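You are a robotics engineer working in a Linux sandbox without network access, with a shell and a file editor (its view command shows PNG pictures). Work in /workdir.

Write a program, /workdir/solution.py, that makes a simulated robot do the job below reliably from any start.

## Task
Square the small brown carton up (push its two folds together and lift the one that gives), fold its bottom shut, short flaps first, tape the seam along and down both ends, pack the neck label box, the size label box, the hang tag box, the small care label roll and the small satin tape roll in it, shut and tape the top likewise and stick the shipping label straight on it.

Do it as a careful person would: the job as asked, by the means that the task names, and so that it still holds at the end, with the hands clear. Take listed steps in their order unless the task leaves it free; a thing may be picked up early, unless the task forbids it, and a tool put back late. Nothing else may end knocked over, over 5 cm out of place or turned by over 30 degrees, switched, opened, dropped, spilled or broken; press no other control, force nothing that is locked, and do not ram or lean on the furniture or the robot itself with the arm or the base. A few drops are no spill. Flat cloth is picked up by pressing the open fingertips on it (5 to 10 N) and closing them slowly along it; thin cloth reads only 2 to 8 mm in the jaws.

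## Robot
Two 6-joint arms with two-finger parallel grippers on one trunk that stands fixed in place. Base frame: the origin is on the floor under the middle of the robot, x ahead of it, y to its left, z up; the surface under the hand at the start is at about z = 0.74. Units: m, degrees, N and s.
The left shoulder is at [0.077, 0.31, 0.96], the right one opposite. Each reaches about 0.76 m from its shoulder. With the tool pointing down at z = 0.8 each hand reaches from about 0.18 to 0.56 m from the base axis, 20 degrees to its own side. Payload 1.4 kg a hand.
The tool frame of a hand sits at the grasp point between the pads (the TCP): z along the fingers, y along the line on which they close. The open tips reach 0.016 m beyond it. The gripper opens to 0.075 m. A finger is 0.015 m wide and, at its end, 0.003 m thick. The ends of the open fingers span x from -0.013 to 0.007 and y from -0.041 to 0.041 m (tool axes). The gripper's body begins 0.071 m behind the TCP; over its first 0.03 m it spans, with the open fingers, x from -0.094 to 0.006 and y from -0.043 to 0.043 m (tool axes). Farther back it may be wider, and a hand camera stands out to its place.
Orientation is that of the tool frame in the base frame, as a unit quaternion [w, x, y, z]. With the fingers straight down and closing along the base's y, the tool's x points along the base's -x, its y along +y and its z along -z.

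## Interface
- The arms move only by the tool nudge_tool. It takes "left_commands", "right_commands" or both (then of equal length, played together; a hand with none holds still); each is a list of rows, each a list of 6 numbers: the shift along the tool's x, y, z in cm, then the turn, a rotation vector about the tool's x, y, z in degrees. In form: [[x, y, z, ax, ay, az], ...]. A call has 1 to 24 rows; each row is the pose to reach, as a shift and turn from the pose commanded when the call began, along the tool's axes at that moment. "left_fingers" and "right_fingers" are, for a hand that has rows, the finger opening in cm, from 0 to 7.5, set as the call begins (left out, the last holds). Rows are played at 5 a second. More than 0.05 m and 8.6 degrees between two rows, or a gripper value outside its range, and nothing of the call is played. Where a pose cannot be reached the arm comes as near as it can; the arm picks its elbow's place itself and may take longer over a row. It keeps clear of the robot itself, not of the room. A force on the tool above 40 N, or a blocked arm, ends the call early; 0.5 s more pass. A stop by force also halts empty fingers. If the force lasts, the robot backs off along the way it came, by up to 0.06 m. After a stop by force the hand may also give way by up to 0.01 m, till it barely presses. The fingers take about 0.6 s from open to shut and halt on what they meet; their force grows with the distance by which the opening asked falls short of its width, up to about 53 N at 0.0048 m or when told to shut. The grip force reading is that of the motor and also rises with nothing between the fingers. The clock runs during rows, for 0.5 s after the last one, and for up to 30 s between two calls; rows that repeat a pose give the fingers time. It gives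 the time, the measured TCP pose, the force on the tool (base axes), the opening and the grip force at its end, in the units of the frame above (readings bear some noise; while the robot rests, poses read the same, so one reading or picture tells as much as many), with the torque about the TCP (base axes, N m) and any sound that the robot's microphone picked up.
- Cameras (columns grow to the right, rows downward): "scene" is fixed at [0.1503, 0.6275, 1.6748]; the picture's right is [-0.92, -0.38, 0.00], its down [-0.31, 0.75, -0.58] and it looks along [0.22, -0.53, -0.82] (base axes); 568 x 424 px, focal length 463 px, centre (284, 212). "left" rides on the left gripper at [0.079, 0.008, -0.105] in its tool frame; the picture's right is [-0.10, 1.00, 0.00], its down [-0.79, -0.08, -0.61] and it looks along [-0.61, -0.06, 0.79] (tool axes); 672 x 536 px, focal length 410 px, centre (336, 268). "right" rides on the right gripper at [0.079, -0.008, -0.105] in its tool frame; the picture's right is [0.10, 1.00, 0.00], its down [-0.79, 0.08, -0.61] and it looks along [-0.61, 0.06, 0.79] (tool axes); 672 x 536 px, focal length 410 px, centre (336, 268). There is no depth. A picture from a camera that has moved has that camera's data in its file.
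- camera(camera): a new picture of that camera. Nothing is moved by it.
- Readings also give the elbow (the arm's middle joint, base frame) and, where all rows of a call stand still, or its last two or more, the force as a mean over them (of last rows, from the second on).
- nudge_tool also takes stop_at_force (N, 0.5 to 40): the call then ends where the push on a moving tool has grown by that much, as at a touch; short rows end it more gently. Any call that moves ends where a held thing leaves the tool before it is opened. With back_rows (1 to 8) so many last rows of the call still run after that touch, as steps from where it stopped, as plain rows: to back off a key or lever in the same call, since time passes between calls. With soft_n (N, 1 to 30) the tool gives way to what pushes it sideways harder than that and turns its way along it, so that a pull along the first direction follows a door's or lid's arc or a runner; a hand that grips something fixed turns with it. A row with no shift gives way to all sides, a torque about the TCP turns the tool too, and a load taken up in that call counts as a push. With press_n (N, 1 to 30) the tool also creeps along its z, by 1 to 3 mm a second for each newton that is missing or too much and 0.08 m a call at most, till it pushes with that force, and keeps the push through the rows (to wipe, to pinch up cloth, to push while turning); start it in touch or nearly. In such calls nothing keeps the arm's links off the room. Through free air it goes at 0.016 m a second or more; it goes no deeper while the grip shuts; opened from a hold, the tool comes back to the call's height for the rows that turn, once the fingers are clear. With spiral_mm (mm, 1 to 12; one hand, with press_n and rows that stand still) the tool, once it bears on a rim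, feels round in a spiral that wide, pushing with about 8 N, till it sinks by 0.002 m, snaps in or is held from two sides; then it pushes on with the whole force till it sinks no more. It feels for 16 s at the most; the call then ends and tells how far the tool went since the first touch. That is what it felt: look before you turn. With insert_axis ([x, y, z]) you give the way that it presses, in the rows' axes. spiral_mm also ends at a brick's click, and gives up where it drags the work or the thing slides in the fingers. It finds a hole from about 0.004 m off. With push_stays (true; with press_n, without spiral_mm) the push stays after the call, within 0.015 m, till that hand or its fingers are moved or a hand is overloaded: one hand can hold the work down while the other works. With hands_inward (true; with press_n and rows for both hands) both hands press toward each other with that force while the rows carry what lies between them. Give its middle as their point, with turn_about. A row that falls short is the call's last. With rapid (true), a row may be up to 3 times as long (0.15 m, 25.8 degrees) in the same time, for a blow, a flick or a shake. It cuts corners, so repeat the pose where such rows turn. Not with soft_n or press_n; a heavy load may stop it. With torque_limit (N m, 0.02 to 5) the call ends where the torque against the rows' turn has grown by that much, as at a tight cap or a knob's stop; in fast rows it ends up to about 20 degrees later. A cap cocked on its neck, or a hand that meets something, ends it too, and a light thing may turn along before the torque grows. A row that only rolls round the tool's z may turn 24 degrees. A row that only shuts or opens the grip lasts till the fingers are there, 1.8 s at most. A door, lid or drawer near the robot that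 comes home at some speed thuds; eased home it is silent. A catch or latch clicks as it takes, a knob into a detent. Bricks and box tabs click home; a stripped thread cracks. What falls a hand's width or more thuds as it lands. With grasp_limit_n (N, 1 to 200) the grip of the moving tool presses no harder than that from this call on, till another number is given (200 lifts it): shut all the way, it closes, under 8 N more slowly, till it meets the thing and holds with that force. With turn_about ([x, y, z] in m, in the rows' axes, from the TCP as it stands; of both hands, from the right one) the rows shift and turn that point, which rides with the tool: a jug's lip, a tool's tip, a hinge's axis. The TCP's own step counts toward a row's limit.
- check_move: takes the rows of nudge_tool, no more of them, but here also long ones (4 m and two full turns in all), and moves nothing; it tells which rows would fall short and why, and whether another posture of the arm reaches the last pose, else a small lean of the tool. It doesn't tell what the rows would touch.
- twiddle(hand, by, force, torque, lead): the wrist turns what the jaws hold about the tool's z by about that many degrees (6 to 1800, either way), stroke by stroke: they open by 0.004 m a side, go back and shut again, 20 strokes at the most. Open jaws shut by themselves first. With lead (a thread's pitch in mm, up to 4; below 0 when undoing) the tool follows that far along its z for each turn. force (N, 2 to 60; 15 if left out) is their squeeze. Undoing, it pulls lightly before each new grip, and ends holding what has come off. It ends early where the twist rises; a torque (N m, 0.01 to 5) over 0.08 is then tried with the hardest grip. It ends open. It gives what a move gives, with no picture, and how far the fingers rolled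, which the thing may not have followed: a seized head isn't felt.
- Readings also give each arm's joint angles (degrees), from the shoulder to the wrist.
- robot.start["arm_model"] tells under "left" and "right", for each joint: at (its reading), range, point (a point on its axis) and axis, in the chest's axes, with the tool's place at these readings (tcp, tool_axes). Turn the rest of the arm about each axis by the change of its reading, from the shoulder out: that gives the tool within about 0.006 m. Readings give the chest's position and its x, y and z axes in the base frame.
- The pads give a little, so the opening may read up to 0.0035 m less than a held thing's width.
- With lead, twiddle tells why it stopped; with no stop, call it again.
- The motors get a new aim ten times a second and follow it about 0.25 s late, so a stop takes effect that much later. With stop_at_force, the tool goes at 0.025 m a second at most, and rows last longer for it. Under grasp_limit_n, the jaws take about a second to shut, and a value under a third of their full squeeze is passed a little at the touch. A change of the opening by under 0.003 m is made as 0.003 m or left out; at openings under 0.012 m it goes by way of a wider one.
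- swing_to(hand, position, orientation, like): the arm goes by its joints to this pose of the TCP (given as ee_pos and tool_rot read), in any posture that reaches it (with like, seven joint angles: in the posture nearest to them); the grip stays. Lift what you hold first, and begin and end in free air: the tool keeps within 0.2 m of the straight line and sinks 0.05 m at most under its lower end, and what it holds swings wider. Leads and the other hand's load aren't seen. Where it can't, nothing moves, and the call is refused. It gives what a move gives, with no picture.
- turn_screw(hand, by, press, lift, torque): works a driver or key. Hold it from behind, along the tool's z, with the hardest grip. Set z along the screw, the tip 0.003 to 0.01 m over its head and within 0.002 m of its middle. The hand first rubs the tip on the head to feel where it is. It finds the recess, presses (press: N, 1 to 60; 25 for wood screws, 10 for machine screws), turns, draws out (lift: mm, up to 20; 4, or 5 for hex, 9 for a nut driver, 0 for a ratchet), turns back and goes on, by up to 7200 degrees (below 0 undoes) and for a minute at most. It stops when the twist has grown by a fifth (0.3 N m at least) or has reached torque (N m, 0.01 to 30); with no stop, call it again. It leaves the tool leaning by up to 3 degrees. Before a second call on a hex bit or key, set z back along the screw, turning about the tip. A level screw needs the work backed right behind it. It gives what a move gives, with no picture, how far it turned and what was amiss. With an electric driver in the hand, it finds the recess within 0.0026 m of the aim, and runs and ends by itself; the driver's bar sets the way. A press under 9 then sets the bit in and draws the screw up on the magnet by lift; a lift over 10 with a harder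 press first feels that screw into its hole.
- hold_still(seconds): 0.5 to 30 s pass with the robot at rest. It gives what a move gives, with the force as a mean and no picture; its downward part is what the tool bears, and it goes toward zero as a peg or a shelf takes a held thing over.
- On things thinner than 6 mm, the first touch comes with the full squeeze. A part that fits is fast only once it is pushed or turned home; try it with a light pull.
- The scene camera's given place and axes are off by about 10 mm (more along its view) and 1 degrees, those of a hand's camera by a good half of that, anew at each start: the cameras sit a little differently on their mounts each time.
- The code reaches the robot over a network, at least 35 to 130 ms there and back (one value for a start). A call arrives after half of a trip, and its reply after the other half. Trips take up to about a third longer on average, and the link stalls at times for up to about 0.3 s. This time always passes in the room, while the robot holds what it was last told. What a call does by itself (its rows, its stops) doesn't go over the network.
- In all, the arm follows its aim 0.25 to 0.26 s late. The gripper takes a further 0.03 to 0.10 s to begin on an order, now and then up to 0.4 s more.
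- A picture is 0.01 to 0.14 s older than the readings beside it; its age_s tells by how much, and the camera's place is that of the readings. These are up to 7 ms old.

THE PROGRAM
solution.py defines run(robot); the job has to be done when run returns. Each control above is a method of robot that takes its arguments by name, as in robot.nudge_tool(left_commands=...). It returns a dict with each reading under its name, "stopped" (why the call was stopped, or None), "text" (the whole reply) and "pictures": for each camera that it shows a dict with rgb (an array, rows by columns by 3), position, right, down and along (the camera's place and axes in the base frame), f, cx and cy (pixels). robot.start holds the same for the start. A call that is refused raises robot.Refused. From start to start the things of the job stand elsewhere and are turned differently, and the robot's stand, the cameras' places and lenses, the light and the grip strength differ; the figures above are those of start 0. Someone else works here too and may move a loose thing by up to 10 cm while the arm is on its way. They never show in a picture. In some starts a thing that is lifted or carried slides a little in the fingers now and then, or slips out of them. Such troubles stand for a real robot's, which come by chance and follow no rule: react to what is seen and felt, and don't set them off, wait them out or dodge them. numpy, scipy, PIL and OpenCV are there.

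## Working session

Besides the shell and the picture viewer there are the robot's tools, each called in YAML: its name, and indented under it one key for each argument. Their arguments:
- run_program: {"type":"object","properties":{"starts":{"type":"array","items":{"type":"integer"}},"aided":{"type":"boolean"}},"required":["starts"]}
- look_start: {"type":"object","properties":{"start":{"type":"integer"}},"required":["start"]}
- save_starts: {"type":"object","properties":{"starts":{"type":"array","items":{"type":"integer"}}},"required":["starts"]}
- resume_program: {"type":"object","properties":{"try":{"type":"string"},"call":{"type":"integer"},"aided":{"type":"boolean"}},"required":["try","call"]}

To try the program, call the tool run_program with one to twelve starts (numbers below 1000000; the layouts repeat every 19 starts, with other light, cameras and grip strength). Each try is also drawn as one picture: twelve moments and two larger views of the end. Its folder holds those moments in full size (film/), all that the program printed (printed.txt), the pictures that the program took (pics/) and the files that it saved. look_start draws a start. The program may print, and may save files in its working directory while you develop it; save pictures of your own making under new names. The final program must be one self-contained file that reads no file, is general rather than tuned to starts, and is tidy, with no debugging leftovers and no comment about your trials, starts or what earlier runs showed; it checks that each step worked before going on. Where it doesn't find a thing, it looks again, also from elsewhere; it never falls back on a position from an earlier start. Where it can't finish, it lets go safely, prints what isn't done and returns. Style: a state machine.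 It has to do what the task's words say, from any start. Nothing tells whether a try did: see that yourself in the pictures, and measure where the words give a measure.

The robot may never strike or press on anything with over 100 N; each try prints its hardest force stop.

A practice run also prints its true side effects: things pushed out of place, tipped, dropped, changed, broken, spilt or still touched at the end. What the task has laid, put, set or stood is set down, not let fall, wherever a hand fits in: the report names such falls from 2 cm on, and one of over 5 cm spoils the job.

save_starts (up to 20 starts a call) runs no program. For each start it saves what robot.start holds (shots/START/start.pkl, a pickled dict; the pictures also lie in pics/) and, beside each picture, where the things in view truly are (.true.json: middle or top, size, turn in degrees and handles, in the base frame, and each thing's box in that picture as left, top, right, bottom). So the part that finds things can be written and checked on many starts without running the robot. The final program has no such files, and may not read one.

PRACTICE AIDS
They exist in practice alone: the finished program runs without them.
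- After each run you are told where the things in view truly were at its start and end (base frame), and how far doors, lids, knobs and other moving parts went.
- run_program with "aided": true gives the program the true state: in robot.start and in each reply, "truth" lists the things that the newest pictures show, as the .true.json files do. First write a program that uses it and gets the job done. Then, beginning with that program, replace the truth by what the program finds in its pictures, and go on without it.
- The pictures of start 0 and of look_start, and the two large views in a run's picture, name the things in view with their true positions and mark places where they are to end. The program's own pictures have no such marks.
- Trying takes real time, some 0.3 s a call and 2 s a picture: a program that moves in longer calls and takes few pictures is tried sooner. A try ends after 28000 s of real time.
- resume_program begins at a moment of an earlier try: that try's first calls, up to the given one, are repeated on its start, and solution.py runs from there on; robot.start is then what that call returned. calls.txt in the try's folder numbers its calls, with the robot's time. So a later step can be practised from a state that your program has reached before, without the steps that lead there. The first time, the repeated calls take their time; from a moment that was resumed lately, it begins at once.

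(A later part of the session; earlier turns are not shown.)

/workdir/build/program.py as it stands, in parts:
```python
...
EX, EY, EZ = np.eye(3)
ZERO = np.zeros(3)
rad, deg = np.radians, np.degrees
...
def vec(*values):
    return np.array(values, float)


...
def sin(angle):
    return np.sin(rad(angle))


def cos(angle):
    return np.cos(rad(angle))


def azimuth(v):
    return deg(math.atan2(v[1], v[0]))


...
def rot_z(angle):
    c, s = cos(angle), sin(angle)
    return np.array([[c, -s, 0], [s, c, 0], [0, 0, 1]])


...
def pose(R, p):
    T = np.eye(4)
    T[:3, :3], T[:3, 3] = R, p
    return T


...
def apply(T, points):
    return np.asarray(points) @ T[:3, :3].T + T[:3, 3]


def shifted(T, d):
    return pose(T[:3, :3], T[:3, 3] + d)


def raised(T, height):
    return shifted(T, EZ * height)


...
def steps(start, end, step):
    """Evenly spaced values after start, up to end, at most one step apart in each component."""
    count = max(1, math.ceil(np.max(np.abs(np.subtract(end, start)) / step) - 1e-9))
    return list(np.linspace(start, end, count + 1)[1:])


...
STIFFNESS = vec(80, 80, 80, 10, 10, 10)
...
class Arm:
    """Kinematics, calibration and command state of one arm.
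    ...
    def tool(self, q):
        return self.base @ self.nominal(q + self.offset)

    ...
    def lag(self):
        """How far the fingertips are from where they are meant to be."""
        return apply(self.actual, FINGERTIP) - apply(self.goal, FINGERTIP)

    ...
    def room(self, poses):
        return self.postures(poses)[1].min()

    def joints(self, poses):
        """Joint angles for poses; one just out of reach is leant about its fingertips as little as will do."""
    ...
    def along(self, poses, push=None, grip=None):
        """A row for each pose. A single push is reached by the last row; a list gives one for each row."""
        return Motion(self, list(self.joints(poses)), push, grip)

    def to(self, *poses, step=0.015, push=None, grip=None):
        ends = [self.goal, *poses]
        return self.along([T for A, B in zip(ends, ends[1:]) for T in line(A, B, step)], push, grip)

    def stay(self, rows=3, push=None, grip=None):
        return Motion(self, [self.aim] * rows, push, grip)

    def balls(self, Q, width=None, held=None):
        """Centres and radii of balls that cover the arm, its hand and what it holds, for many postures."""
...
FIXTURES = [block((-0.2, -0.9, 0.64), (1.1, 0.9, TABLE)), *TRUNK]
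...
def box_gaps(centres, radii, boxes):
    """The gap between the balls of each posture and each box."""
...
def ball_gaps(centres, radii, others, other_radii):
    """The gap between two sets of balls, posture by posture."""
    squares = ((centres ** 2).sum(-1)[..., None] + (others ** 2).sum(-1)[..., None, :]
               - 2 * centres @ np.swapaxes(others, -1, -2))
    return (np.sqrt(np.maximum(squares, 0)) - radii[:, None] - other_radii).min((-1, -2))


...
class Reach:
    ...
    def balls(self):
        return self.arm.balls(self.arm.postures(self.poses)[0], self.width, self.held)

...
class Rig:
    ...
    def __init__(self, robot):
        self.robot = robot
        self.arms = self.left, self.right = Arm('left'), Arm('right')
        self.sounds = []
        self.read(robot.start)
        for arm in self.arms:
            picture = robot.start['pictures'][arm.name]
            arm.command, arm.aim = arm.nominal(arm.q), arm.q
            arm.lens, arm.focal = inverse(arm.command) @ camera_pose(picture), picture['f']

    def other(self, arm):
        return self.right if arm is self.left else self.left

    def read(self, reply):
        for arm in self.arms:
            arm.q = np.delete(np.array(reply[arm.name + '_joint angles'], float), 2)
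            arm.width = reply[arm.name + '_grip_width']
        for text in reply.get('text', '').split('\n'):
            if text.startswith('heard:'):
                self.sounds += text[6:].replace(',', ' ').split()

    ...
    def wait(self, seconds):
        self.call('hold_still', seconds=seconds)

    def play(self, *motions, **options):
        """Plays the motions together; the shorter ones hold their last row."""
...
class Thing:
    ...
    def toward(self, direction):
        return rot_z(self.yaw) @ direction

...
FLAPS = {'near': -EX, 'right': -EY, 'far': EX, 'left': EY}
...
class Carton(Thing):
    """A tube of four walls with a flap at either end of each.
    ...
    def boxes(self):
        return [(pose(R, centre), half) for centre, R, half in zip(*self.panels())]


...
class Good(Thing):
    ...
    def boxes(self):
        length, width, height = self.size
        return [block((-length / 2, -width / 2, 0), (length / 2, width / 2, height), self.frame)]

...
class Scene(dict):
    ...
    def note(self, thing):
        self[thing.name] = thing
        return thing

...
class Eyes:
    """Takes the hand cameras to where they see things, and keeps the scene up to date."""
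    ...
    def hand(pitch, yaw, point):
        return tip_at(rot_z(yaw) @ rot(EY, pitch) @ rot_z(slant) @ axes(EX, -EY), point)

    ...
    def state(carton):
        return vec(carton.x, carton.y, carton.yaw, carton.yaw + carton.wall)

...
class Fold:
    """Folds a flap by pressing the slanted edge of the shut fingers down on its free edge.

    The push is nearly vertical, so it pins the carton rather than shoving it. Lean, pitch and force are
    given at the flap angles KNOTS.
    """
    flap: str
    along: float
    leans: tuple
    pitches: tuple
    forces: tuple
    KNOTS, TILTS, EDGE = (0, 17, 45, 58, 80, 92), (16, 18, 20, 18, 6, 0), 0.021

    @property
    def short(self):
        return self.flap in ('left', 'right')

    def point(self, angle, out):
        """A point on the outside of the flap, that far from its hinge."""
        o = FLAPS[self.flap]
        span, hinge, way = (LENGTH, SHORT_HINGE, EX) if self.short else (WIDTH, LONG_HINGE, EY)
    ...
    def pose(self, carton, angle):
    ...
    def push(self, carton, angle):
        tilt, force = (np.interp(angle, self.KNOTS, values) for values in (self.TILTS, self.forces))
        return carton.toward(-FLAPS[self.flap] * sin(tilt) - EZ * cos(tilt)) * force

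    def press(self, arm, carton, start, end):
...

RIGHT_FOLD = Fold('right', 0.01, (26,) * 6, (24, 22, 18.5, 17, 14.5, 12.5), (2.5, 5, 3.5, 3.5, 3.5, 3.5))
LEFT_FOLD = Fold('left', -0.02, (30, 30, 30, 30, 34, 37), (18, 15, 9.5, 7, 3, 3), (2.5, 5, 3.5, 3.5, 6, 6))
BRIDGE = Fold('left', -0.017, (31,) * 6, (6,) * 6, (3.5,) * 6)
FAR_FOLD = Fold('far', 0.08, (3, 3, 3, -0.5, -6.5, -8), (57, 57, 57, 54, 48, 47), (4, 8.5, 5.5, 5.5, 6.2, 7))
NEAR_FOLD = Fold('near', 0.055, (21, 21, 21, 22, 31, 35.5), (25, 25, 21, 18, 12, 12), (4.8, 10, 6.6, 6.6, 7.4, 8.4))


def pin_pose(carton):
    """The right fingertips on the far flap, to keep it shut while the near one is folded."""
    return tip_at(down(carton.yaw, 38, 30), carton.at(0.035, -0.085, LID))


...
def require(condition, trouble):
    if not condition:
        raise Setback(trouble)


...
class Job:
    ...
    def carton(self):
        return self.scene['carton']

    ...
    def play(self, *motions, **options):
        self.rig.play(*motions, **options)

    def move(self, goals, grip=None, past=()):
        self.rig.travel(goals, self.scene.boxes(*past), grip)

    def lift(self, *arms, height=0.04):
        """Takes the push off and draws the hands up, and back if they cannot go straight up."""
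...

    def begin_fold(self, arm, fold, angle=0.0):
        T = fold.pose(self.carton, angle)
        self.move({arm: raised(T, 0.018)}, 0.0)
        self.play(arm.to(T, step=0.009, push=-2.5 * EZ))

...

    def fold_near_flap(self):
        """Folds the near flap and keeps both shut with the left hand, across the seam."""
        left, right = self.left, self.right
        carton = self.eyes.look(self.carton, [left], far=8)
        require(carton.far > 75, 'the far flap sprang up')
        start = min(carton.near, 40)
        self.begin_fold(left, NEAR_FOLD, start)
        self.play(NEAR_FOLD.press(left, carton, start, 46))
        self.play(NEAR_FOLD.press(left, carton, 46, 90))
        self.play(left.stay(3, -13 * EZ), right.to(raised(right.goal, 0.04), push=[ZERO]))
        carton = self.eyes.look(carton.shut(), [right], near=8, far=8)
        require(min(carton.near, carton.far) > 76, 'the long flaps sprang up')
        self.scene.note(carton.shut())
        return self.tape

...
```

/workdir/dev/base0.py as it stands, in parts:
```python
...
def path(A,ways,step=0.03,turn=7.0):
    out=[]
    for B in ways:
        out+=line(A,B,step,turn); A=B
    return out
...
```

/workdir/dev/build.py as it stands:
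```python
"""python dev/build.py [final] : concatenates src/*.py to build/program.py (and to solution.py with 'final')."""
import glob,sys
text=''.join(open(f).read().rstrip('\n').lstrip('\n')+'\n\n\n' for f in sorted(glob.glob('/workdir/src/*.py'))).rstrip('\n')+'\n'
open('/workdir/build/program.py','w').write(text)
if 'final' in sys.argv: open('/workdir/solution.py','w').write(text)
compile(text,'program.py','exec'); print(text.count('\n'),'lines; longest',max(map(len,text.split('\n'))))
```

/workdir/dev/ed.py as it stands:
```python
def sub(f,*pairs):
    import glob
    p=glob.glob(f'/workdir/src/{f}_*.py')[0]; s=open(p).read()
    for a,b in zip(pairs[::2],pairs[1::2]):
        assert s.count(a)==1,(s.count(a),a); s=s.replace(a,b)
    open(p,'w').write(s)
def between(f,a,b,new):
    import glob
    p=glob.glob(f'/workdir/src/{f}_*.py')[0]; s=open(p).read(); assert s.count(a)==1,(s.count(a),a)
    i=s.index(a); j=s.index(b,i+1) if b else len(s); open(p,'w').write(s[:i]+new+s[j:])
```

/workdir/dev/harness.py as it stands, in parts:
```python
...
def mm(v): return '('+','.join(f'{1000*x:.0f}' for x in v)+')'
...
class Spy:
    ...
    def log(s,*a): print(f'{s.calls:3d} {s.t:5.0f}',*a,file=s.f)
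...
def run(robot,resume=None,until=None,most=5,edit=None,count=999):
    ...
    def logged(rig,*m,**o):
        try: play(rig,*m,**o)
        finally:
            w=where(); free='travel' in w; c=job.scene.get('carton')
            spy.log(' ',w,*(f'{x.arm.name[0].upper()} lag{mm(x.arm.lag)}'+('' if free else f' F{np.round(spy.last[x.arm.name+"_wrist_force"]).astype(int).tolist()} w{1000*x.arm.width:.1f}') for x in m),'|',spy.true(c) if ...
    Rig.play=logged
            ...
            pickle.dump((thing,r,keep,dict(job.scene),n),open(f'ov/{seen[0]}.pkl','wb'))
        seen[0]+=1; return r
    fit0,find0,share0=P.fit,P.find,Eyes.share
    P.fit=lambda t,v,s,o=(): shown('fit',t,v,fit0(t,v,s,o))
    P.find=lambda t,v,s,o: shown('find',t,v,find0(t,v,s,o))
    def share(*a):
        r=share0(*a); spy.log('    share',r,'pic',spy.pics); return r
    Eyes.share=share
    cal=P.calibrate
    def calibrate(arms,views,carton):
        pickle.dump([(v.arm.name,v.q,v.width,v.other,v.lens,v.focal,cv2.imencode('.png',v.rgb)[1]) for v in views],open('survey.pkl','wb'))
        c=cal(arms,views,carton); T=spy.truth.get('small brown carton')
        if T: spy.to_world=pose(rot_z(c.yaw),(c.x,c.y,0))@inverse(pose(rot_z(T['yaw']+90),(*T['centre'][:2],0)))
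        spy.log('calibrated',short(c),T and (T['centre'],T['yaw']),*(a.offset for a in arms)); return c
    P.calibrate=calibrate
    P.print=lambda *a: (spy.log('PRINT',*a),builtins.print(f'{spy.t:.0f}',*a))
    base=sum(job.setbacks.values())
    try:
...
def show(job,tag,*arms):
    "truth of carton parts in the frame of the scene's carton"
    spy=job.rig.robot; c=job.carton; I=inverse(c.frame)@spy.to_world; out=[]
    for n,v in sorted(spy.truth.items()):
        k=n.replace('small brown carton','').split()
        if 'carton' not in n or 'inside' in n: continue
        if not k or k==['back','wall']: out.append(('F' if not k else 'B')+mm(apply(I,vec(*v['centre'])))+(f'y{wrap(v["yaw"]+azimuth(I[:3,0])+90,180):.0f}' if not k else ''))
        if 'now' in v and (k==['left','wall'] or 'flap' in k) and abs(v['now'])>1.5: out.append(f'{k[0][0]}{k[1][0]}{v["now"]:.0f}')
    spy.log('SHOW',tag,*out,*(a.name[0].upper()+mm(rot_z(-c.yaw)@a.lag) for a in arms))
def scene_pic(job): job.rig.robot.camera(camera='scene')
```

resume_program:
  try: "063_start7"
  call: 179
  aided: true

```text
start 7: the program ran to its end; ended at 326 s after 15 calls; force stops 0; side effects: ship carton right bottom is still touched; picture: runs/064_start7/film.png
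truly, at the start (base frame, m): small brown carton middle [0.335, -0.004, 0.742], turned -87.0 degrees; neck label box middle [0.322, 0.181, 0.757], turned -19.0 degrees; small brown carton inside top [0.29, -0.006, 0.818], turned -87.0 degrees; size label box middle [0.365, 0.431, 0.755], turned -167.0 degrees; hang tag box middle [0.584, 0.002, 0.758], turned -90.0 degrees; small care label roll middle [0.416, 0.265, 0.756], turned -94.0 degrees; small satin tape roll middle [0.654, 0.303, 0.756], turned -13.0 degrees; shipping label middle [0.667, -0.318, 0.815], turned -88.0 degrees; small brown carton front bottom flap middle [0.246, -0.008, 0.742], turned to 0.0 degrees (shut 90.0, open 0.0); small brown carton left bottom flap middle [0.248, 0.027, 0.748], turned to 0.0 degrees (shut 90.0, open 0.0); small brown carton left wall middle [0.333, 0.032, 0.748], turned to 2.0 degrees (shut 90.0, open 0.0); small brown carton back bottom flap middle [0.254, -0.158, 0.751], turned to 0.0 degrees (shut 90.0, open 0.0); small brown carton back wall middle [0.343, -0.153, 0.751], turned to 178.0 degrees (shut 90.0, open 0.0); small brown carton left top flap middle [0.418, 0.036, 0.748], turned to 0.0 degrees (shut 90.0, open 0.0); small brown carton front top flap middle [0.423, 0.001, 0.742], turned to 0.0 degrees (shut 90.0, open 0.0); small brown carton back top flap middle [0.431, -0.148, 0.751], turned to 0.0 degrees (shut 90.0, open 0.0)
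truly, at the end (base frame, m): small brown carton middle [0.347, -0.054, 0.866], turned -48.0 degrees; neck label box middle [0.307, 0.215, 0.757], turned -79.0 degrees; size label box middle [0.365, 0.431, 0.755], turned -167.0 degrees; hang tag box middle [0.586, 0.181, 0.758], turned -74.0 degrees; small care label roll middle [0.409, 0.314, 0.756], turned -87.0 degrees; small satin tape roll middle [0.654, 0.303, 0.756], turned -13.0 degrees; small brown carton right bottom flap middle [0.46, -0.061, 0.923], turned to 74.8 degrees (shut 90.0, open 0.0); small brown carton right wall middle [0.483, -0.089, 0.866], turned to 85.7 degrees (shut 90.0, open 0.0); small brown carton back bottom flap middle [0.472, 0.045, 0.955], turned to -8.4 degrees (shut 90.0, open 0.0); small brown carton back wall middle [0.468, 0.041, 0.866], turned to 94.3 degrees (shut 90.0, open 0.0); small brown carton front bottom flap middle [0.347, -0.054, 0.955], turned to 0.1 degrees (shut 90.0, open 0.0); small brown carton back top flap middle [0.467, 0.04, 0.778], turned to 2.4 degrees (shut 90.0, open 0.0); small brown carton left bottom flap middle [0.333, 0.076, 0.951], turned to 1.0 degrees (shut 90.0, open 0.0); small brown carton front top flap middle [0.347, -0.054, 0.778], turned to 0.4 degrees (shut 90.0, open 0.0); small brown carton left wall middle [0.332, 0.076, 0.866], turned to 85.7 degrees (shut 90.0, open 0.0); small brown carton left top flap middle [0.332, 0.077, 0.782], turned to -1.3 degrees (shut 90.0, open 0.0)
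truly, parts that move: small brown carton front bottom flap turns from 90 (shut) to 0 (open) degrees: 0 at the start, 0 to 0.1 on the way, 0.1 at the end; small brown carton left bottom flap turns from 90 (shut) to 0 (open) degrees: 0 at the start, -0.6 to 1 on the way, 1 at the end; small brown carton left wall turns from 90 (shut) to 0 (open) degrees: 2 at the start, 2 to 135 on the way, 85.7 at the end; small brown carton back bottom flap turns from 90 (shut) to 0 (open) degrees: 0 at the start, -12.5 to 0 on the way, -8.4 at the end; small brown carton back wall turns from 90 (shut) to 0 (open) degrees: 178 at the start, 45 to 178 on the way, 94.3 at the end; small brown carton left top flap turns from 90 (shut) to 0 (open) degrees: 0 at the start, -1.3 to 0 on the way, -1.3 at the end; small brown carton front top flap turns from 90 (shut) to 0 (open) degrees: 0 at the start, 0 to 3.3 on the way, 0.4 at the end; small brown carton back top flap turns from 90 (shut) to 0 (open) degrees: 0 at the start, 0 to 4.4 on the way, 2.4 at the end
end 19 fold_short_flaps 1
```

resume_program:
  try: "063_start11"
  call: 179
  aided: true

```text
start 11: the program ran to its end; ended at 319 s after 15 calls; force stops 0; side effects: ship carton right bottom is still touched; picture: runs/065_start11/film.png
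truly, at the start (base frame, m): small brown carton middle [0.417, -0.082, 0.742], turned -86.0 degrees; neck label box middle [0.559, 0.243, 0.757], turned 61.0 degrees; small brown carton inside top [0.372, -0.085, 0.818], turned -86.0 degrees; size label box middle [0.266, 0.254, 0.755], turned -112.0 degrees; hang tag box middle [0.353, 0.115, 0.758], turned 98.0 degrees; small care label roll middle [0.385, 0.277, 0.756], turned 178.0 degrees; small satin tape roll middle [0.517, 0.112, 0.756], turned 46.0 degrees; shipping label middle [0.599, -0.407, 0.815], turned -103.0 degrees; red tape gun middle [0.382, -0.491, 0.769], turned -11.0 degrees; small brown carton left bottom flap middle [0.33, -0.052, 0.748], turned to 0.0 degrees (shut 90.0, open 0.0); small brown carton right bottom flap middle [0.343, -0.272, 0.744], turned to -0.0 degrees (shut 90.0, open 0.0); small brown carton left wall middle [0.414, -0.047, 0.748], turned to 2.0 degrees (shut 90.0, open 0.0); small brown carton back bottom flap middle [0.337, -0.237, 0.751], turned to 0.0 degrees (shut 90.0, open 0.0); small brown carton front bottom flap middle [0.328, -0.088, 0.742], turned to 0.0 degrees (shut 90.0, open 0.0); small brown carton right wall middle [0.428, -0.267, 0.744], turned to 2.0 degrees (shut 90.0, open 0.0); small brown carton left top flap middle [0.499, -0.042, 0.748], turned to 0.0 degrees (shut 90.0, open 0.0)
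truly, at the end (base frame, m): small brown carton middle [0.348, -0.048, 0.866], turned -46.0 degrees; neck label box middle [0.558, 0.24, 0.757], turned -37.0 degrees; size label box middle [0.266, 0.254, 0.755], turned -112.0 degrees; hang tag box middle [0.236, 0.122, 0.758], turned -105.0 degrees; small care label roll middle [0.378, 0.32, 0.756], turned -173.0 degrees; small satin tape roll middle [0.514, 0.346, 0.756], turned 75.0 degrees; shipping label middle [0.599, -0.407, 0.815], turned -103.0 degrees; small brown carton right bottom flap middle [0.46, -0.052, 0.898], turned to 114.2 degrees (shut 90.0, open 0.0); small brown carton right wall middle [0.483, -0.077, 0.866], turned to 87.5 degrees (shut 90.0, open 0.0); small brown carton front bottom flap middle [0.348, -0.048, 0.955], turned to 0.1 degrees (shut 90.0, open 0.0); small brown carton back wall middle [0.462, 0.054, 0.866], turned to 92.5 degrees (shut 90.0, open 0.0); small brown carton back bottom flap middle [0.466, 0.057, 0.955], turned to -7.1 degrees (shut 90.0, open 0.0); small brown carton right top flap middle [0.482, -0.077, 0.782], turned to 1.1 degrees (shut 90.0, open 0.0); small brown carton front top flap middle [0.348, -0.048, 0.778], turned to 0.0 degrees (shut 90.0, open 0.0); small brown carton back top flap middle [0.461, 0.053, 0.778], turned to 1.9 degrees (shut 90.0, open 0.0); small brown carton left bottom flap middle [0.327, 0.083, 0.951], turned to -0.0 degrees (shut 90.0, open 0.0)
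truly, parts that move: small brown carton left bottom flap turns from 90 (shut) to 0 (open) degrees: 0 at the start, -0.5 to 0 on the way, -0 at the end; small brown carton right bottom flap turns from 90 (shut) to 0 (open) degrees: -0 at the start, -0.7 to 114.2 on the way, 114.2 at the end; small brown carton left wall turns from 90 (shut) to 0 (open) degrees: 2 at the start, 2 to 135 on the way, 87.5 at the end; small brown carton back bottom flap turns from 90 (shut) to 0 (open) degrees: 0 at the start, -14.5 to 0 on the way, -7.1 at the end; small brown carton front bottom flap turns from 90 (shut) to 0 (open) degrees: 0 at the start, 0 to 0.1 on the way, 0.1 at the end; small brown carton right wall turns from 90 (shut) to 0 (open) degrees: 2 at the start, 2 to 135 on the way, 87.5 at the end; small brown carton left top flap turns from 90 (shut) to 0 (open) degrees: 0 at the start, -1 to 0 on the way, -1 at the end; small brown carton back wall turns from 90 (shut) to 0 (open) degrees: 178 at the start, 45 to 178 on the way, 92.5 at the end
end 17 fold_short_flaps 1
```

```bash
cd /workdir/runs; for d in $(ls -d 06[45]*); do echo $d; grep SHOW $d/log.txt | cut -c16-; done
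```

```text
064_start7
start F(-76,-1,-1)y-0 B(77,3,-1) lw91
on F(-75,-3,0)y1 bt4 B(78,2,-1) lw91 R(-1,1,0)
7 F(-75,-2,-1)y2 bt4 B(79,3,-1) lw90 rb3 R(-1,-2,1)
14 F(-75,2,-1)y2 bt4 B(79,3,-1) lw89 rb9 R(-2,-3,2)
21 F(-75,5,-1)y2 bt4 B(78,2,-1) lw88 rb13 R(-2,-4,2)
30 F(-75,20,-1)y2 bt3 B(77,3,-1) lw82 rb16 R(-0,-5,8)
40 F(-75,20,-1)y2 bt3 B(77,3,-1) lw82 rb27 R(2,-2,9)
50 F(-75,21,-1)y2 bt3 B(77,3,-1) lw82 rb39 R(4,1,11)
60 F(-74,20,-1)y2 bt3 B(77,3,-1) lw82 rb55 R(5,5,6)
70 F(-73,29,-1)y1 bt2 B(80,16,-1) lw84 rb68 R(2,4,-3)
80 F(-72,28,-1)y1 bt2 B(80,16,-1) lw85 rb70 R(2,-1,5)
95 F(-72,28,-1)y1 bt2 B(81,17,-1) lw85 rb72 R(3,-7,15)
112 F(-71,28,-1)y-0 bt2 B(82,17,-1) lw86 rb75 R(4,-18,25)
065_start11
start F(-73,-1,-1)y1 bb-6 B(81,4,-1) lw92
on F(-72,-3,1)y2 bb-6 bt3 B(81,3,1) R(1,3,-1)
7 F(-74,-1,-1)y3 bb-6 B(80,5,-1) lw90 rb2 R(0,0,-0)
14 F(-74,-1,-1)y3 bb-6 B(80,5,-1) lw90 rb8 R(0,-1,0)
21 F(-73,-1,-1)y3 bb-6 B(80,5,-1) lw90 rb12 R(0,-3,2)
30 F(-74,2,-1)y3 bb-6 B(80,5,-1) lw88 rb18 R(1,-6,6)
40 F(-74,2,-1)y3 bb-6 B(80,5,-1) lw88 rb29 R(0,-4,8)
50 F(-74,2,-1)y3 bb-6 B(80,5,-1) lw88 rb43 R(0,2,6)
60 F(-74,2,-1)y3 bb-6 B(80,5,-1) lw88 rb57 R(-0,4,3)
70 F(-76,7,-1)y3 bb-6 B(79,5,-1) lw86 rb70 R(-2,1,-3)
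80 F(-76,7,-1)y3 bb-6 B(79,5,-1) lw86 rb78 R(-1,-1,-0)
95 F(-73,7,-1)y2 bb-7 B(80,5,-1) lw88 rb96 R(-2,-1,-2)
112 F(-73,7,-1)y2 bb-7 bt2 B(80,5,-1) rb114 R(-2,-3,-2)
```

```bash
cd /workdir && cat dev/ed.py && python - <<'E'
import sys; sys.path.insert(0,'dev')
from ed import *
sub('i','''    The push is nearly vertical, so it pins the carton rather than shoving it. Lean, pitch and force are
    given at the flap angles KNOTS.
''','''    The push is nearly vertical, so it pins the carton rather than shoving it. Lean, pitch and force are
    given at the flap angles KNOTS; bias is the share of the force that goes along the flap's edge.
''','''    forces: tuple
''','''    forces: tuple
    bias: float = 0.0
''','''        return carton.toward(-FLAPS[self.flap] * sin(tilt) - EZ * cos(tilt)) * force
''','''        way = -FLAPS[self.flap] * sin(tilt) - EZ * cos(tilt) + (EX if self.short else EY) * self.bias
        return carton.toward(way) * force
''','''RIGHT_FOLD = Fold('right', 0.01, (26,) * 6, (24, 22, 18.5, 17, 14.5, 12.5), (2.5, 5, 3.5, 3.5, 3.5, 3.5))
LEFT_FOLD = Fold('left', -0.02, (30, 30, 30, 30, 34, 37), (18, 15, 9.5, 7, 3, 3), (2.5, 5, 3.5, 3.5, 6, 6))
''','''RIGHT_FOLD = Fold('right', -0.01, (26,) * 6, (24, 22, 18.5, 17, 14.5, 12.5), (2.5, 6.5, 4.8, 4, 3.5, 3.5), -0.12)
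LEFT_FOLD = Fold('left', -0.023, (30, 30, 30, 30, 34, 37), (18, 15, 9.5, 7, 3, 3), (2.5, 6.5, 4.8, 4, 6, 6))
''')
sub('k','''        for arm in self.arms:
            with contextlib.suppress(Setback):
                self.lift(arm)

    def pick''','''        for arm in self.arms:
            with contextlib.suppress(Setback):
                for _ in range(4):
                    self.lift(arm)
                    if box_gaps(*arm.balls(arm.aim), self.scene.boxes() or FIXTURES).min() > 0.005:
                        break

    def pick''')
s=open('dev/harness.py').read()
s=s.replace('''def scene_pic''','''def residual(arm):
    "extra force at the fingertips that the joint errors show"
    T=arm.goal; p=apply(T,vec(-.008,0,.008)); J=np.column_stack([(apply(arm.tool(arm.aim+.01*e),vec(-.008,0,.008))-p)/rad(.01) for e in np.eye(6)])
    w=1/STIFFNESS; return np.linalg.lstsq(J.T*w[:,None],rad(arm.aim-arm.q),rcond=None)[0]
def scene_pic''').replace('''a.name[0].upper()+mm(rot_z(-c.yaw)@a.lag) for a in arms))''','''a.name[0].upper()+mm(rot_z(-c.yaw)@a.lag)+'ff'+nn(rot_z(-c.yaw)@a.push[:3])+'+'+nn(rot_z(-c.yaw)@residual(a)) for a in arms))
def nn(v): return '('+','.join(f'{x:.1f}' for x in v)+')'
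DETAIL=set()''').replace('''            spy.log(' ',w,*(f''','''            if job.state.__name__ in DETAIL and not free: show(job,w[-22:],*(x.arm for x in m))
            else: spy.log(' ',w,*(f''')
s=s.replace('''    cal=P.calibrate
''','''    look0=Eyes.look
    def look(*a,**k):
        r=look0(*a,**k)
        if job.state.__name__ in DETAIL: scene_pic(job)
        return r
    Eyes.look=look
    cal=P.calibrate
''')
open('dev/harness.py','w').write(s)
E
python dev/build.py
cat > solution.py <<'E'
import sys,os; sys.path.insert(0,'/workdir/dev')
import harness
from harness import *
DETAIL.update(('fold_short_flaps','fold_far_flap','fold_near_flap'))
def run(robot):
    k=os.getcwd().split('start')[-1]
    harness.run(robot, resume=('063_start'+k,{'7':19,'11':17,'3':14,'0':17}[k]), edit=scene_pic, most=1)
E
```

```text
def sub(f,*pairs):
    import glob
    p=glob.glob(f'/workdir/src/{f}_*.py')[0]; s=open(p).read()
    for a,b in zip(pairs[::2],pairs[1::2]):
        assert s.count(a)==1,(s.count(a),a); s=s.replace(a,b)
    open(p,'w').write(s)
def between(f,a,b,new):
    import glob
    p=glob.glob(f'/workdir/src/{f}_*.py')[0]; s=open(p).read(); assert s.count(a)==1,(s.count(a),a)
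    i=s.index(a); j=s.index(b,i+1) if b else len(s); open(p,'w').write(s[:i]+new+s[j:])
2496 lines; longest 121
```

resume_program:
  try: "063_start7"
  call: 179
  aided: true

```text
start 7: the program ran to its end; ended at 365 s after 29 calls; force stops 0; side effects: ship carton back bottom is still touched; picture: runs/066_start7/film.png
truly, at the start (base frame, m): small brown carton middle [0.335, -0.004, 0.742], turned -87.0 degrees; neck label box middle [0.322, 0.181, 0.757], turned -19.0 degrees; small brown carton inside top [0.29, -0.006, 0.818], turned -87.0 degrees; size label box middle [0.365, 0.431, 0.755], turned -167.0 degrees; hang tag box middle [0.584, 0.002, 0.758], turned -90.0 degrees; small care label roll middle [0.416, 0.265, 0.756], turned -94.0 degrees; small satin tape roll middle [0.654, 0.303, 0.756], turned -13.0 degrees; shipping label middle [0.667, -0.318, 0.815], turned -88.0 degrees; small brown carton front bottom flap middle [0.246, -0.008, 0.742], turned to 0.0 degrees (shut 90.0, open 0.0); small brown carton left bottom flap middle [0.248, 0.027, 0.748], turned to 0.0 degrees (shut 90.0, open 0.0); small brown carton left wall middle [0.333, 0.032, 0.748], turned to 2.0 degrees (shut 90.0, open 0.0); small brown carton back bottom flap middle [0.254, -0.158, 0.751], turned to 0.0 degrees (shut 90.0, open 0.0); small brown carton back wall middle [0.343, -0.153, 0.751], turned to 178.0 degrees (shut 90.0, open 0.0); small brown carton left top flap middle [0.418, 0.036, 0.748], turned to 0.0 degrees (shut 90.0, open 0.0); small brown carton front top flap middle [0.423, 0.001, 0.742], turned to 0.0 degrees (shut 90.0, open 0.0); small brown carton back top flap middle [0.431, -0.148, 0.751], turned to 0.0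 degrees (shut 90.0, open 0.0)
truly, at the end (base frame, m): small brown carton middle [0.36, -0.102, 0.867], turned -44.0 degrees; neck label box middle [0.307, 0.215, 0.757], turned -79.0 degrees; small brown carton inside top [0.413, -0.047, 0.911], turned -44.0 degrees; size label box middle [0.365, 0.431, 0.755], turned -167.0 degrees; hang tag box middle [0.586, 0.181, 0.758], turned -74.0 degrees; small care label roll middle [0.409, 0.314, 0.756], turned -87.0 degrees; small satin tape roll middle [0.654, 0.303, 0.756], turned -13.0 degrees; shipping label middle [0.667, -0.318, 0.815], turned -88.0 degrees; small brown carton left bottom flap middle [0.361, 0.002, 0.919], turned to 81.1 degrees (shut 90.0, open 0.0); small brown carton back bottom flap middle [0.457, -0.009, 0.95], turned to 30.6 degrees (shut 90.0, open 0.0); small brown carton front bottom flap middle [0.359, -0.102, 0.956], turned to -0.3 degrees (shut 90.0, open 0.0); small brown carton left wall middle [0.335, 0.029, 0.866], turned to 87.8 degrees (shut 90.0, open 0.0); small brown carton back wall middle [0.47, 0.005, 0.867], turned to 92.2 degrees (shut 90.0, open 0.0); small brown carton right bottom flap middle [0.469, -0.099, 0.915], turned to 88.0 degrees (shut 90.0, open 0.0); small brown carton left top flap middle [0.334, 0.03, 0.781], turned to -1.2 degrees (shut 90.0, open 0.0); small brown carton right wall middle [0.496, -0.126, 0.867], turned to 87.8 degrees (shut 90.0, open 0.0)
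truly, parts that move: small brown carton front bottom flap turns from 90 (shut) to 0 (open) degrees: 0 at the start, -0.3 to 0.1 on the way, -0.3 at the end; small brown carton left bottom flap turns from 90 (shut) to 0 (open) degrees: 0 at the start, -0.6 to 107.8 on the way, 81.1 at the end; small brown carton left wall turns from 90 (shut) to 0 (open) degrees: 2 at the start, 2 to 91.2 on the way, 87.8 at the end; small brown carton back bottom flap turns from 90 (shut) to 0 (open) degrees: 0 at the start, -7.6 to 40.6 on the way, 30.6 at the end; small brown carton back wall turns from 90 (shut) to 0 (open) degrees: 178 at the start, 88.8 to 178 on the way, 92.2 at the end; small brown carton left top flap turns from 90 (shut) to 0 (open) degrees: 0 at the start, -1.3 to 0 on the way, -1.2 at the end; small brown carton front top flap turns from 90 (shut) to 0 (open) degrees: 0 at the start, 0 to 2 on the way, 2 at the end; small brown carton back top flap turns from 90 (shut) to 0 (open) degrees: 0 at the start, 0 to 1.6 on the way, 1.6 at the end
361 fold_far_flap: the far flap did not fold
end 21 review_flaps 1
```

resume_program:
  try: "063_start11"
  call: 179
  aided: true

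```text
start 11: the program ran to its end; ended at 353 s after 27 calls; force stops 0; side effects: ship carton left bottom is still touched; picture: runs/067_start11/film.png
truly, at the start (base frame, m): small brown carton middle [0.417, -0.082, 0.742], turned -86.0 degrees; neck label box middle [0.559, 0.243, 0.757], turned 61.0 degrees; small brown carton inside top [0.372, -0.085, 0.818], turned -86.0 degrees; size label box middle [0.266, 0.254, 0.755], turned -112.0 degrees; hang tag box middle [0.353, 0.115, 0.758], turned 98.0 degrees; small care label roll middle [0.385, 0.277, 0.756], turned 178.0 degrees; small satin tape roll middle [0.517, 0.112, 0.756], turned 46.0 degrees; shipping label middle [0.599, -0.407, 0.815], turned -103.0 degrees; red tape gun middle [0.382, -0.491, 0.769], turned -11.0 degrees; small brown carton left bottom flap middle [0.33, -0.052, 0.748], turned to 0.0 degrees (shut 90.0, open 0.0); small brown carton right bottom flap middle [0.343, -0.272, 0.744], turned to -0.0 degrees (shut 90.0, open 0.0); small brown carton left wall middle [0.414, -0.047, 0.748], turned to 2.0 degrees (shut 90.0, open 0.0); small brown carton back bottom flap middle [0.337, -0.237, 0.751], turned to 0.0 degrees (shut 90.0, open 0.0); small brown carton front bottom flap middle [0.328, -0.088, 0.742], turned to 0.0 degrees (shut 90.0, open 0.0); small brown carton right wall middle [0.428, -0.267, 0.744], turned to 2.0 degrees (shut 90.0, open 0.0); small brown carton left top flap middle [0.499, -0.042, 0.748], turned to 0.0 degrees (shut 90.0, open 0.0)
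truly, at the end (base frame, m): small brown carton middle [0.354, -0.049, 0.866], turned -47.0 degrees; neck label box middle [0.558, 0.24, 0.757], turned -37.0 degrees; small brown carton inside top [0.41, 0.003, 0.911], turned -47.0 degrees; size label box middle [0.266, 0.254, 0.755], turned -112.0 degrees; hang tag box middle [0.236, 0.122, 0.758], turned -105.0 degrees; shipping label middle [0.599, -0.407, 0.815], turned -103.0 degrees; small brown carton left bottom flap middle [0.359, 0.056, 0.927], turned to 68.3 degrees (shut 90.0, open 0.0); small brown carton front bottom flap middle [0.354, -0.049, 0.955], turned to 0.1 degrees (shut 90.0, open 0.0); small brown carton left wall middle [0.335, 0.083, 0.866], turned to 87.8 degrees (shut 90.0, open 0.0); small brown carton back bottom flap middle [0.474, 0.056, 0.955], turned to -9.1 degrees (shut 90.0, open 0.0); small brown carton right bottom flap middle [0.465, -0.055, 0.929], turned to 65.7 degrees (shut 90.0, open 0.0); small brown carton back wall middle [0.47, 0.051, 0.866], turned to 92.2 degrees (shut 90.0, open 0.0); small brown carton left top flap middle [0.335, 0.083, 0.782], turned to -1.0 degrees (shut 90.0, open 0.0); small brown carton right wall middle [0.488, -0.081, 0.866], turned to 87.8 degrees (shut 90.0, open 0.0); small brown carton front top flap middle [0.354, -0.049, 0.778], turned to 0.7 degrees (shut 90.0, open 0.0); small brown carton back top flap middle [0.469, 0.051, 0.778], turned to 1.0 degrees (shut 90.0, open 0.0)
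truly, parts that move: small brown carton left bottom flap turns from 90 (shut) to 0 (open) degrees: 0 at the start, -0.5 to 105.2 on the way, 68.3 at the end; small brown carton right bottom flap turns from 90 (shut) to 0 (open) degrees: -0 at the start, -0.7 to 115.6 on the way, 65.7 at the end; small brown carton left wall turns from 90 (shut) to 0 (open) degrees: 2 at the start, 2 to 91.5 on the way, 87.8 at the end; small brown carton back bottom flap turns from 90 (shut) to 0 (open) degrees: 0 at the start, -9.1 to 0 on the way, -9.1 at the end; small brown carton front bottom flap turns from 90 (shut) to 0 (open) degrees: 0 at the start, 0 to 0.1 on the way, 0.1 at the end; small brown carton right wall turns from 90 (shut) to 0 (open) degrees: 2 at the start, 2 to 91.5 on the way, 87.8 at the end; small brown carton left top flap turns from 90 (shut) to 0 (open) degrees: 0 at the start, -1 to 0 on the way, -1 at the end; small brown carton back wall turns from 90 (shut) to 0 (open) degrees: 88.5 at the start, 88.5 to 92.8 on the way, 92.2 at the end
349 fold_far_flap: the far flap is stuck
end 19 review_flaps 1
```

```bash
cd /workdir/runs; for d in $(ls -d 06[67]*); do echo $d; grep -v "travel\|let_go" $d/log.txt | cut -c1-4,10-200; done
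```

```text
066_start7
180  STATE 19 fold_short_flaps
183  SHOW laps/begin_fold:[2275] F(-75,-2,0)y1 bb-5 B(78,1,0) R(-0,-1,0)ff(0.0,0.0,-2.5)+(0.1,-0.0,0.1)
184  SHOW old_short_flaps:[2277] F(-76,-1,-1)y2 bb-5 B(77,3,-1) rb18 R(-1,-0,1)ff(-0.8,2.0,-6.0)+(0.3,-0.2,-0.4)
185  SHOW old_short_flaps:[2277] F(-78,5,-1)y2 bb-5 B(75,5,-1) lw88 rb64 R(-7,4,-7)ff(-0.5,1.2,-3.8)+(0.7,-0.7,0.8)
186  SHOW old_short_flaps:[2277] F(-78,6,-1)y2 bb-5 bt2 B(75,5,-1) rb117 R(-8,-6,-1)ff(-0.4,0.0,-3.5)+(0.7,1.6,0.2)
188  SHOW old_short_flaps:[2280] F(-74,7,-1)y3 bb-5 B(79,7,-1) lw87 rb67 R(-1,-2,3)ff(0.0,0.0,0.0)+(0.6,-0.3,-0.6)
190      fit q0.66 carton (405,-13) 45.8 inverted w91 n0 f0 r62 l0 | err (-2,1,-1) -0 tilt 90 r67 f0 b-5 l1 W87 [ov0]
194  SHOW laps/begin_fold:[2282] F(-77,1,0)y-0 bb-5 B(77,-8,0) lw87 rb67 R(-5,2,-1)ff(0.0,0.0,-2.5)+(1.3,-0.3,-0.1)
195  SHOW old_short_flaps:[2284] F(-74,-2,-1)y-1 bb-5 B(80,-9,-1) lb17 lw89 rb67 R(-1,1,-2)ff(0.0,-2.0,-6.0)+(-0.1,-0.5,0.5)
196  SHOW old_short_flaps:[2284] F(-73,-3,-1)y-1 bb-5 B(81,-9,-1) lb67 lw89 rb67 R(-1,-6,-9)ff(-0.0,-1.2,-4.0)+(-0.0,0.6,1.9)
197  SHOW old_short_flaps:[2284] F(-75,-4,-1)y-1 bb-5 B(78,-11,-1) ft2 lb106 lw89 rb102 R(-0,-0,-6)ff(0.0,0.0,-6.0)+(-0.5,-0.6,1.7)
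198  SHOW old_short_flaps:[2285] F(-75,-4,-1)y-1 bb-5 B(78,-11,-1) lb104 lw89 rb92 R(-8,2,-2)ff(0.0,0.0,-3.5)+(1.3,-0.2,0.1)
198  STATE 20 fold_far_flap
201  SHOW flap/begin_fold:[2295] F(-75,-3,-1)y-1 bb-8 B(79,-11,-1) lb105 lw89 rb91 L(2,5,0)ff(0.0,0.0,-2.5)+(0.8,-5.4,-2.6)
202  SHOW fold_far_flap:[2297] F(-75,-4,-1)y-1 bb14 B(78,-14,-1) lb106 lw88 rb91 L(2,3,4)ff(-2.4,-0.0,-7.2)+(1.4,-5.9,-3.3)
203  SHOW fold_far_flap:[2298] F(-77,-5,-1)y-2 bb28 B(77,-18,-1) ft2 lb108 lw87 rb91 L(7,-3,12)ff(-1.9,0.0,-5.2)+(-0.8,-2.3,-2.2)
204  SHOW fold_far_flap:[2302] F(-77,-7,-1)y-2 bb31 B(77,-18,-1) lb80 lw87 rb88 R(-0,-2,-1)ff(0.0,0.0,0.0)+(0.8,0.4,0.0)
205  SHOW fold_far_flap:[2303] F(-92,-27,-1)y-3 bb34 B(62,-43,-1) lb81 lw87 rb88 L(11,-26,51)ff(0.0,0.0,-7.0)+(-1.7,-1.9,-7.7)
205  PRINT fold_far_flap: the far flap did not fold
208  STATE 21 review_flaps
067_start11
180  STATE 17 fold_short_flaps
183  SHOW laps/begin_fold:[2275] F(-72,-2,0)y2 bb-6 B(82,3,0) R(0,1,-2)ff(0.0,0.0,-2.5)+(0.4,-0.1,0.2)
184  SHOW old_short_flaps:[2277] F(-74,-1,-1)y3 bb-6 B(80,4,-1) rb15 R(-1,-0,-1)ff(-0.8,2.0,-6.0)+(0.1,0.2,0.1)
185  SHOW old_short_flaps:[2277] F(-74,-1,-1)y3 bb-6 B(80,4,-1) lw90 rb62 R(-2,4,-3)ff(-0.5,1.2,-3.8)+(0.6,-0.7,-0.0)
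186  SHOW old_short_flaps:[2277] F(-76,5,-1)y3 bb-6 bt2 B(77,5,-1) rb113 R(-4,-7,0)ff(-0.4,0.0,-3.5)+(0.6,1.4,0.2)
188  SHOW old_short_flaps:[2280] F(-74,4,-1)y3 bb-6 B(80,5,-1) lw87 rb66 R(-2,-3,-1)ff(0.0,0.0,0.0)+(-0.2,0.5,0.7)
190      fit q0.84 carton (402,1) 45.5 inverted w91 n0 f0 r62 l0 | err (0,4,-1) -1 tilt 90 r66 f0 b-6 l-0 W87 [ov0]
194  SHOW laps/begin_fold:[2282] F(-74,3,0)y-1 bb-6 bt2 B(80,-5,0) lw87 rb66 R(-6,1,-2)ff(0.0,0.0,-2.5)+(1.3,-0.3,-0.3)
195  SHOW old_short_flaps:[2284] F(-70,-0,-1)y-2 bb-6 bt3 B(83,-7,-1) lb17 lw88 rb66 R(-3,-0,-2)ff(-0.0,-2.0,-6.0)+(0.4,-0.2,0.0)
196  SHOW old_short_flaps:[2284] F(-70,-0,-1)y-2 bb-6 bt3 B(84,-8,-1) lb67 lw89 rb66 R(-2,-6,-9)ff(-0.0,-1.2,-4.0)+(0.7,0.6,1.5)
197  SHOW old_short_flaps:[2284] F(-71,-1,-1)y-2 bb-6 bt2 B(82,-8,-1) lb104 lw88 rb100 R(-1,1,-6)ff(0.0,0.0,-6.0)+(0.0,-0.6,1.7)
198  SHOW old_short_flaps:[2285] F(-71,-1,-1)y-2 bb-6 bt2 B(82,-8,-1) lb103 lw88 rb90 R(-9,2,-2)ff(0.0,0.0,-3.5)+(1.6,-0.2,0.5)
198  STATE 18 fold_far_flap
201  SHOW flap/begin_fold:[2295] F(-70,-1,-1)y-2 bb-8 B(83,-12,-1) lb105 lw87 rb90 L(-1,1,1)ff(0.0,0.0,-2.5)+(0.3,-1.9,-1.0)
202  SHOW fold_far_flap:[2297] F(-70,-1,-1)y-2 bb-9 bt2 B(83,-12,-1) lb105 lw87 rb90 L(-19,32,-58)ff(-2.4,-0.0,-7.2)+(3.7,-3.3,4.5)
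203  SHOW fold_far_flap:[2298] F(-70,-1,-1)y-2 bb-9 bt2 B(83,-12,-1) lb105 lw87 rb90 L(-14,24,-47)ff(-1.9,-0.0,-5.2)+(2.2,-0.7,5.3)
203  PRINT fold_far_flap: the far flap is stuck
206  STATE 19 review_flaps
```

```bash
cd /workdir && python - <<'E'
import sys; sys.path.insert(0,'dev')
from ed import *
sub('i','''FAR_FOLD = Fold('far', 0.08, (3, 3, 3, -0.5, -6.5, -8), (57, 57, 57, 54, 48, 47), (4, 8.5, 5.5, 5.5, 6.2, 7))
NEAR_FOLD = Fold('near', 0.055, (21, 21, 21, 22, 31, 35.5), (25, 25, 21, 18, 12, 12), (4.8, 10, 6.6, 6.6, 7.4, 8.4))
''','''FAR_FOLD = Fold('far', 0.08, (18, 16, 4, -0.5, -6.5, -8), (38, 41, 54, 54, 48, 47), (3, 9.5, 6.8, 6, 6.2, 7))
NEAR_FOLD = Fold('near', 0.055, (21, 21, 21, 22, 31, 35.5), (25, 25, 21, 18, 12, 12), (3, 10, 6.8, 6.6, 7.4, 8.4))
''')
between('k','    def begin_fold(self','    def fold_near_flap','''    def begin_fold(self, arm, fold):
        """Brings the slant of the fingers up to a flap from its outside; gives the flap's angle."""
        angle = min(getattr(self.carton, fold.flap), 40)
        T = fold.pose(self.carton, angle)
        outside = shifted(T, self.carton.toward(FLAPS[fold.flap] * 0.016))
        self.move({arm: raised(outside, 0.018)}, 0.0)
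        self.play(arm.to(outside, T, step=0.009, push=[ZERO]))
        return angle

    def press(self, arm, fold, *angles):
        for start, end in zip(angles, angles[1:]):
            if end > start:
                self.play(fold.press(arm, self.carton, start, end))
                require(abs(arm.lag[2]) < 0.02, f'the {fold.flap} flap did not fold')

    def fold_short_flaps(self):
        """Creases the right flap well past shut, then folds the left one and holds both down with one hand."""
        left, right = self.left, self.right
        self.move({left: left.rest})
        carton, past_shut = self.carton, 112 if self.carton.stance == 'inverted' else 105
        self.press(right, RIGHT_FOLD, self.begin_fold(right, RIGHT_FOLD), 60, past_shut)
        self.rig.wait(3)
        self.play(right.along([RIGHT_FOLD.pose(carton, angle) for angle in steps(past_shut, 40, 12)], [ZERO]))
        carton = self.eyes.look(replace(carton, right=64.0), [left], wall=3, right=8, far=5, near=3)
        require(carton.right > 50, 'the right flap sprang back')
        self.press(right, LEFT_FOLD, self.begin_fold(right, LEFT_FOLD), 60, 98)
        self.play(right.to(BRIDGE.pose(carton, 100), step=0.01, push=BRIDGE.push(carton, 100)))
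        self.scene.note(replace(carton, right=92.0, left=92.0))
        return self.fold_far_flap

    def fold_far_flap(self):
        """Folds the far flap over the short ones; the right hand leaves them and pins it."""
        left, right, carton = self.left, self.right, self.carton
        start = self.begin_fold(left, FAR_FOLD)
        self.press(left, FAR_FOLD, start, max(start, 25), 50)
        if right.push.any():
            T = raised(right.goal, 0.06)
            self.play(right.to(T, shifted(T, carton.toward((-0.02, -0.04, 0.05))), step=0.02, push=[ZERO]))
        self.press(left, FAR_FOLD, 50, 93)
        self.scene.note(replace(carton, far=90.0, right=90.0, left=90.0))
        self.move({right: raised(pin_pose(carton), 0.025)}, 0.0)
        self.play(right.to(pin_pose(carton), step=0.008))
        self.play(right.stay(2, -8 * EZ))
        self.lift(left)
        return self.fold_near_flap

''')
sub('k','''        start = min(carton.near, 40)
        self.begin_fold(left, NEAR_FOLD, start)
        self.play(NEAR_FOLD.press(left, carton, start, 46))
        self.play(NEAR_FOLD.press(left, carton, 46, 90))
''','''        self.press(left, NEAR_FOLD, self.begin_fold(left, NEAR_FOLD), 46, 90)
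''')
E
python dev/build.py; cat > tmp/c2.py <<'E'
import sys; sys.path[:0]=['/workdir/build','/workdir/dev']
from program import *
L,R=Arm('left'),Arm('right'); c=Carton(.405,-.01,44,'inverted',88,0,92,0,92)
rb=R.balls(R.joints(BRIDGE.pose(c,100)),0.0)
for a in (-6,0,17,30,45,50,58,70,80,93):
    T=FAR_FOLD.pose(c,a); b=L.balls(L.joints(T),0.0); bx=replace(c,far=a).boxes()
    print(a,round(L.room(T)),'near,right,far,left',np.round(1000*box_gaps(*b,bx[4:8]))[0],'arm',round(1000*ball_gaps(*b,*rb)[0]),'flap-rightarm',round(1000*box_gaps(*rb,bx[6:7]).min()))
E
python tmp/c2.py
```

```text
2492 lines; longest 121
-6 21 near,right,far,left [ 68. 135.   1.  81.] arm 4 flap-rightarm 27
0 23 near,right,far,left [ 61. 134.   1.  79.] arm -2 flap-rightarm 22
17 25 near,right,far,left [ 42. 130.   1.  71.] arm -4 flap-rightarm 17
30 26 near,right,far,left [ 30. 124.   0.  64.] arm 10 flap-rightarm 11
45 26 near,right,far,left [ 21. 116.   0.  52.] arm 28 flap-rightarm -5
50 25 near,right,far,left [ 20. 113.   0.  47.] arm 30 flap-rightarm -10
58 25 near,right,far,left [ 15. 108.   0.  38.] arm 35 flap-rightarm -13
70 25 near,right,far,left [ 10. 102.   1.  25.] arm 32 flap-rightarm -9
80 23 near,right,far,left [ 9. 99. -0. 15.] arm 28 flap-rightarm -10
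93 23 near,right,far,left [ 9. 97. -1.  1.] arm 24 flap-rightarm 2
```

```bash
cd /workdir && cat > tmp/c2.py <<'E'
import sys; sys.path[:0]=['/workdir/build','/workdir/dev']
from program import *
L,R=Arm('left'),Arm('right'); c=Carton(.405,-.01,44,'inverted',88,0,92,0,92)
rb=R.balls(R.joints(BRIDGE.pose(c,100)),0.0)
for along in (.08,.09):
 for lean,pitch in ((18,38),(16,42),(14,45),(12,48),(9,51),(3,57),(25,25),(30,10),(8,45)):
  F=Fold('far',along,(lean,)*6,(pitch,)*6,(1,)*6); o=[]
  for a in (-6,17,35):
    T=F.pose(c,a); b=L.balls(L.joints(T),0.0); d=np.linalg.norm(b[0][0][:,None]-rb[0][0],axis=2)-b[1][:,None]-rb[1]; i,j=np.unravel_index(d.argmin(),d.shape)
    o.append(f'room{L.room(T):.0f} gap{1000*d.min():.0f}[{i},{j}]')
  w=T[:3,:3].T@np.c_[c.toward(-EX),EZ]; s=vec(-.677,0,-.736)@w
  print(along,lean,pitch,*o,'slope',round(azimuth(s)))
E
python tmp/c2.py
```

```text
0.08 18 38 room21 gap4[27,48] room26 gap-9[27,48] room30 gap-3[31,48] slope 24
0.08 16 42 room21 gap9[27,48] room25 gap-3[27,48] room29 gap3[31,48] slope 24
0.08 14 45 room20 gap15[27,48] room25 gap2[27,48] room28 gap8[31,48] slope 25
0.08 12 48 room20 gap20[27,48] room24 gap8[27,48] room27 gap13[27,48] slope 25
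0.08 9 51 room19 gap28[27,48] room23 gap15[27,48] room26 gap18[27,48] slope 27
0.08 3 57 room18 gap43[27,48] room21 gap30[27,48] room24 gap29[27,48] slope 28
0.08 25 25 room24 gap-4[27,48] room29 gap-13[31,48] room33 gap-11[31,48] slope 20
0.08 30 10 room26 gap-3[40,48] room24 gap-20[40,48] room23 gap-18[40,48] slope 17
0.08 8 45 room18 gap23[27,48] room22 gap8[27,48] room25 gap10[27,48] slope 30
0.09 18 38 room21 gap11[27,48] room26 gap1[27,48] room30 gap6[31,48] slope 24
0.09 16 42 room21 gap17[27,48] room25 gap7[27,48] room29 gap12[31,48] slope 24
0.09 14 45 room20 gap22[27,48] room25 gap12[27,48] room28 gap18[31,48] slope 25
0.09 12 48 room20 gap28[27,48] room24 gap18[27,48] room27 gap22[27,48] slope 25
0.09 9 51 room19 gap36[27,48] room23 gap25[27,48] room26 gap27[27,48] slope 27
0.09 3 57 room17 gap51[27,48] room21 gap40[27,48] room24 gap39[27,48] slope 28
0.09 25 25 room24 gap-1[27,48] room29 gap-8[27,48] room33 gap-6[31,48] slope 20
0.09 30 10 room26 gap3[40,48] room24 gap-11[40,48] room24 gap-11[35,48] slope 17
0.09 8 45 room17 gap31[27,48] room22 gap18[27,48] room25 gap20[27,48] slope 30
```

```bash
cd /workdir && python - <<'E'
import sys; sys.path.insert(0,'dev')
from ed import *
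sub('i',"Fold('far', 0.08, (18, 16, 4, -0.5, -6.5, -8), (38, 41, 54, 54, 48, 47),","Fold('far', 0.084, (12, 12, 7, 1, -6.5, -8), (48, 48, 51, 52, 48, 47),")
E
python dev/build.py
```

```text
2492 lines; longest 121
```

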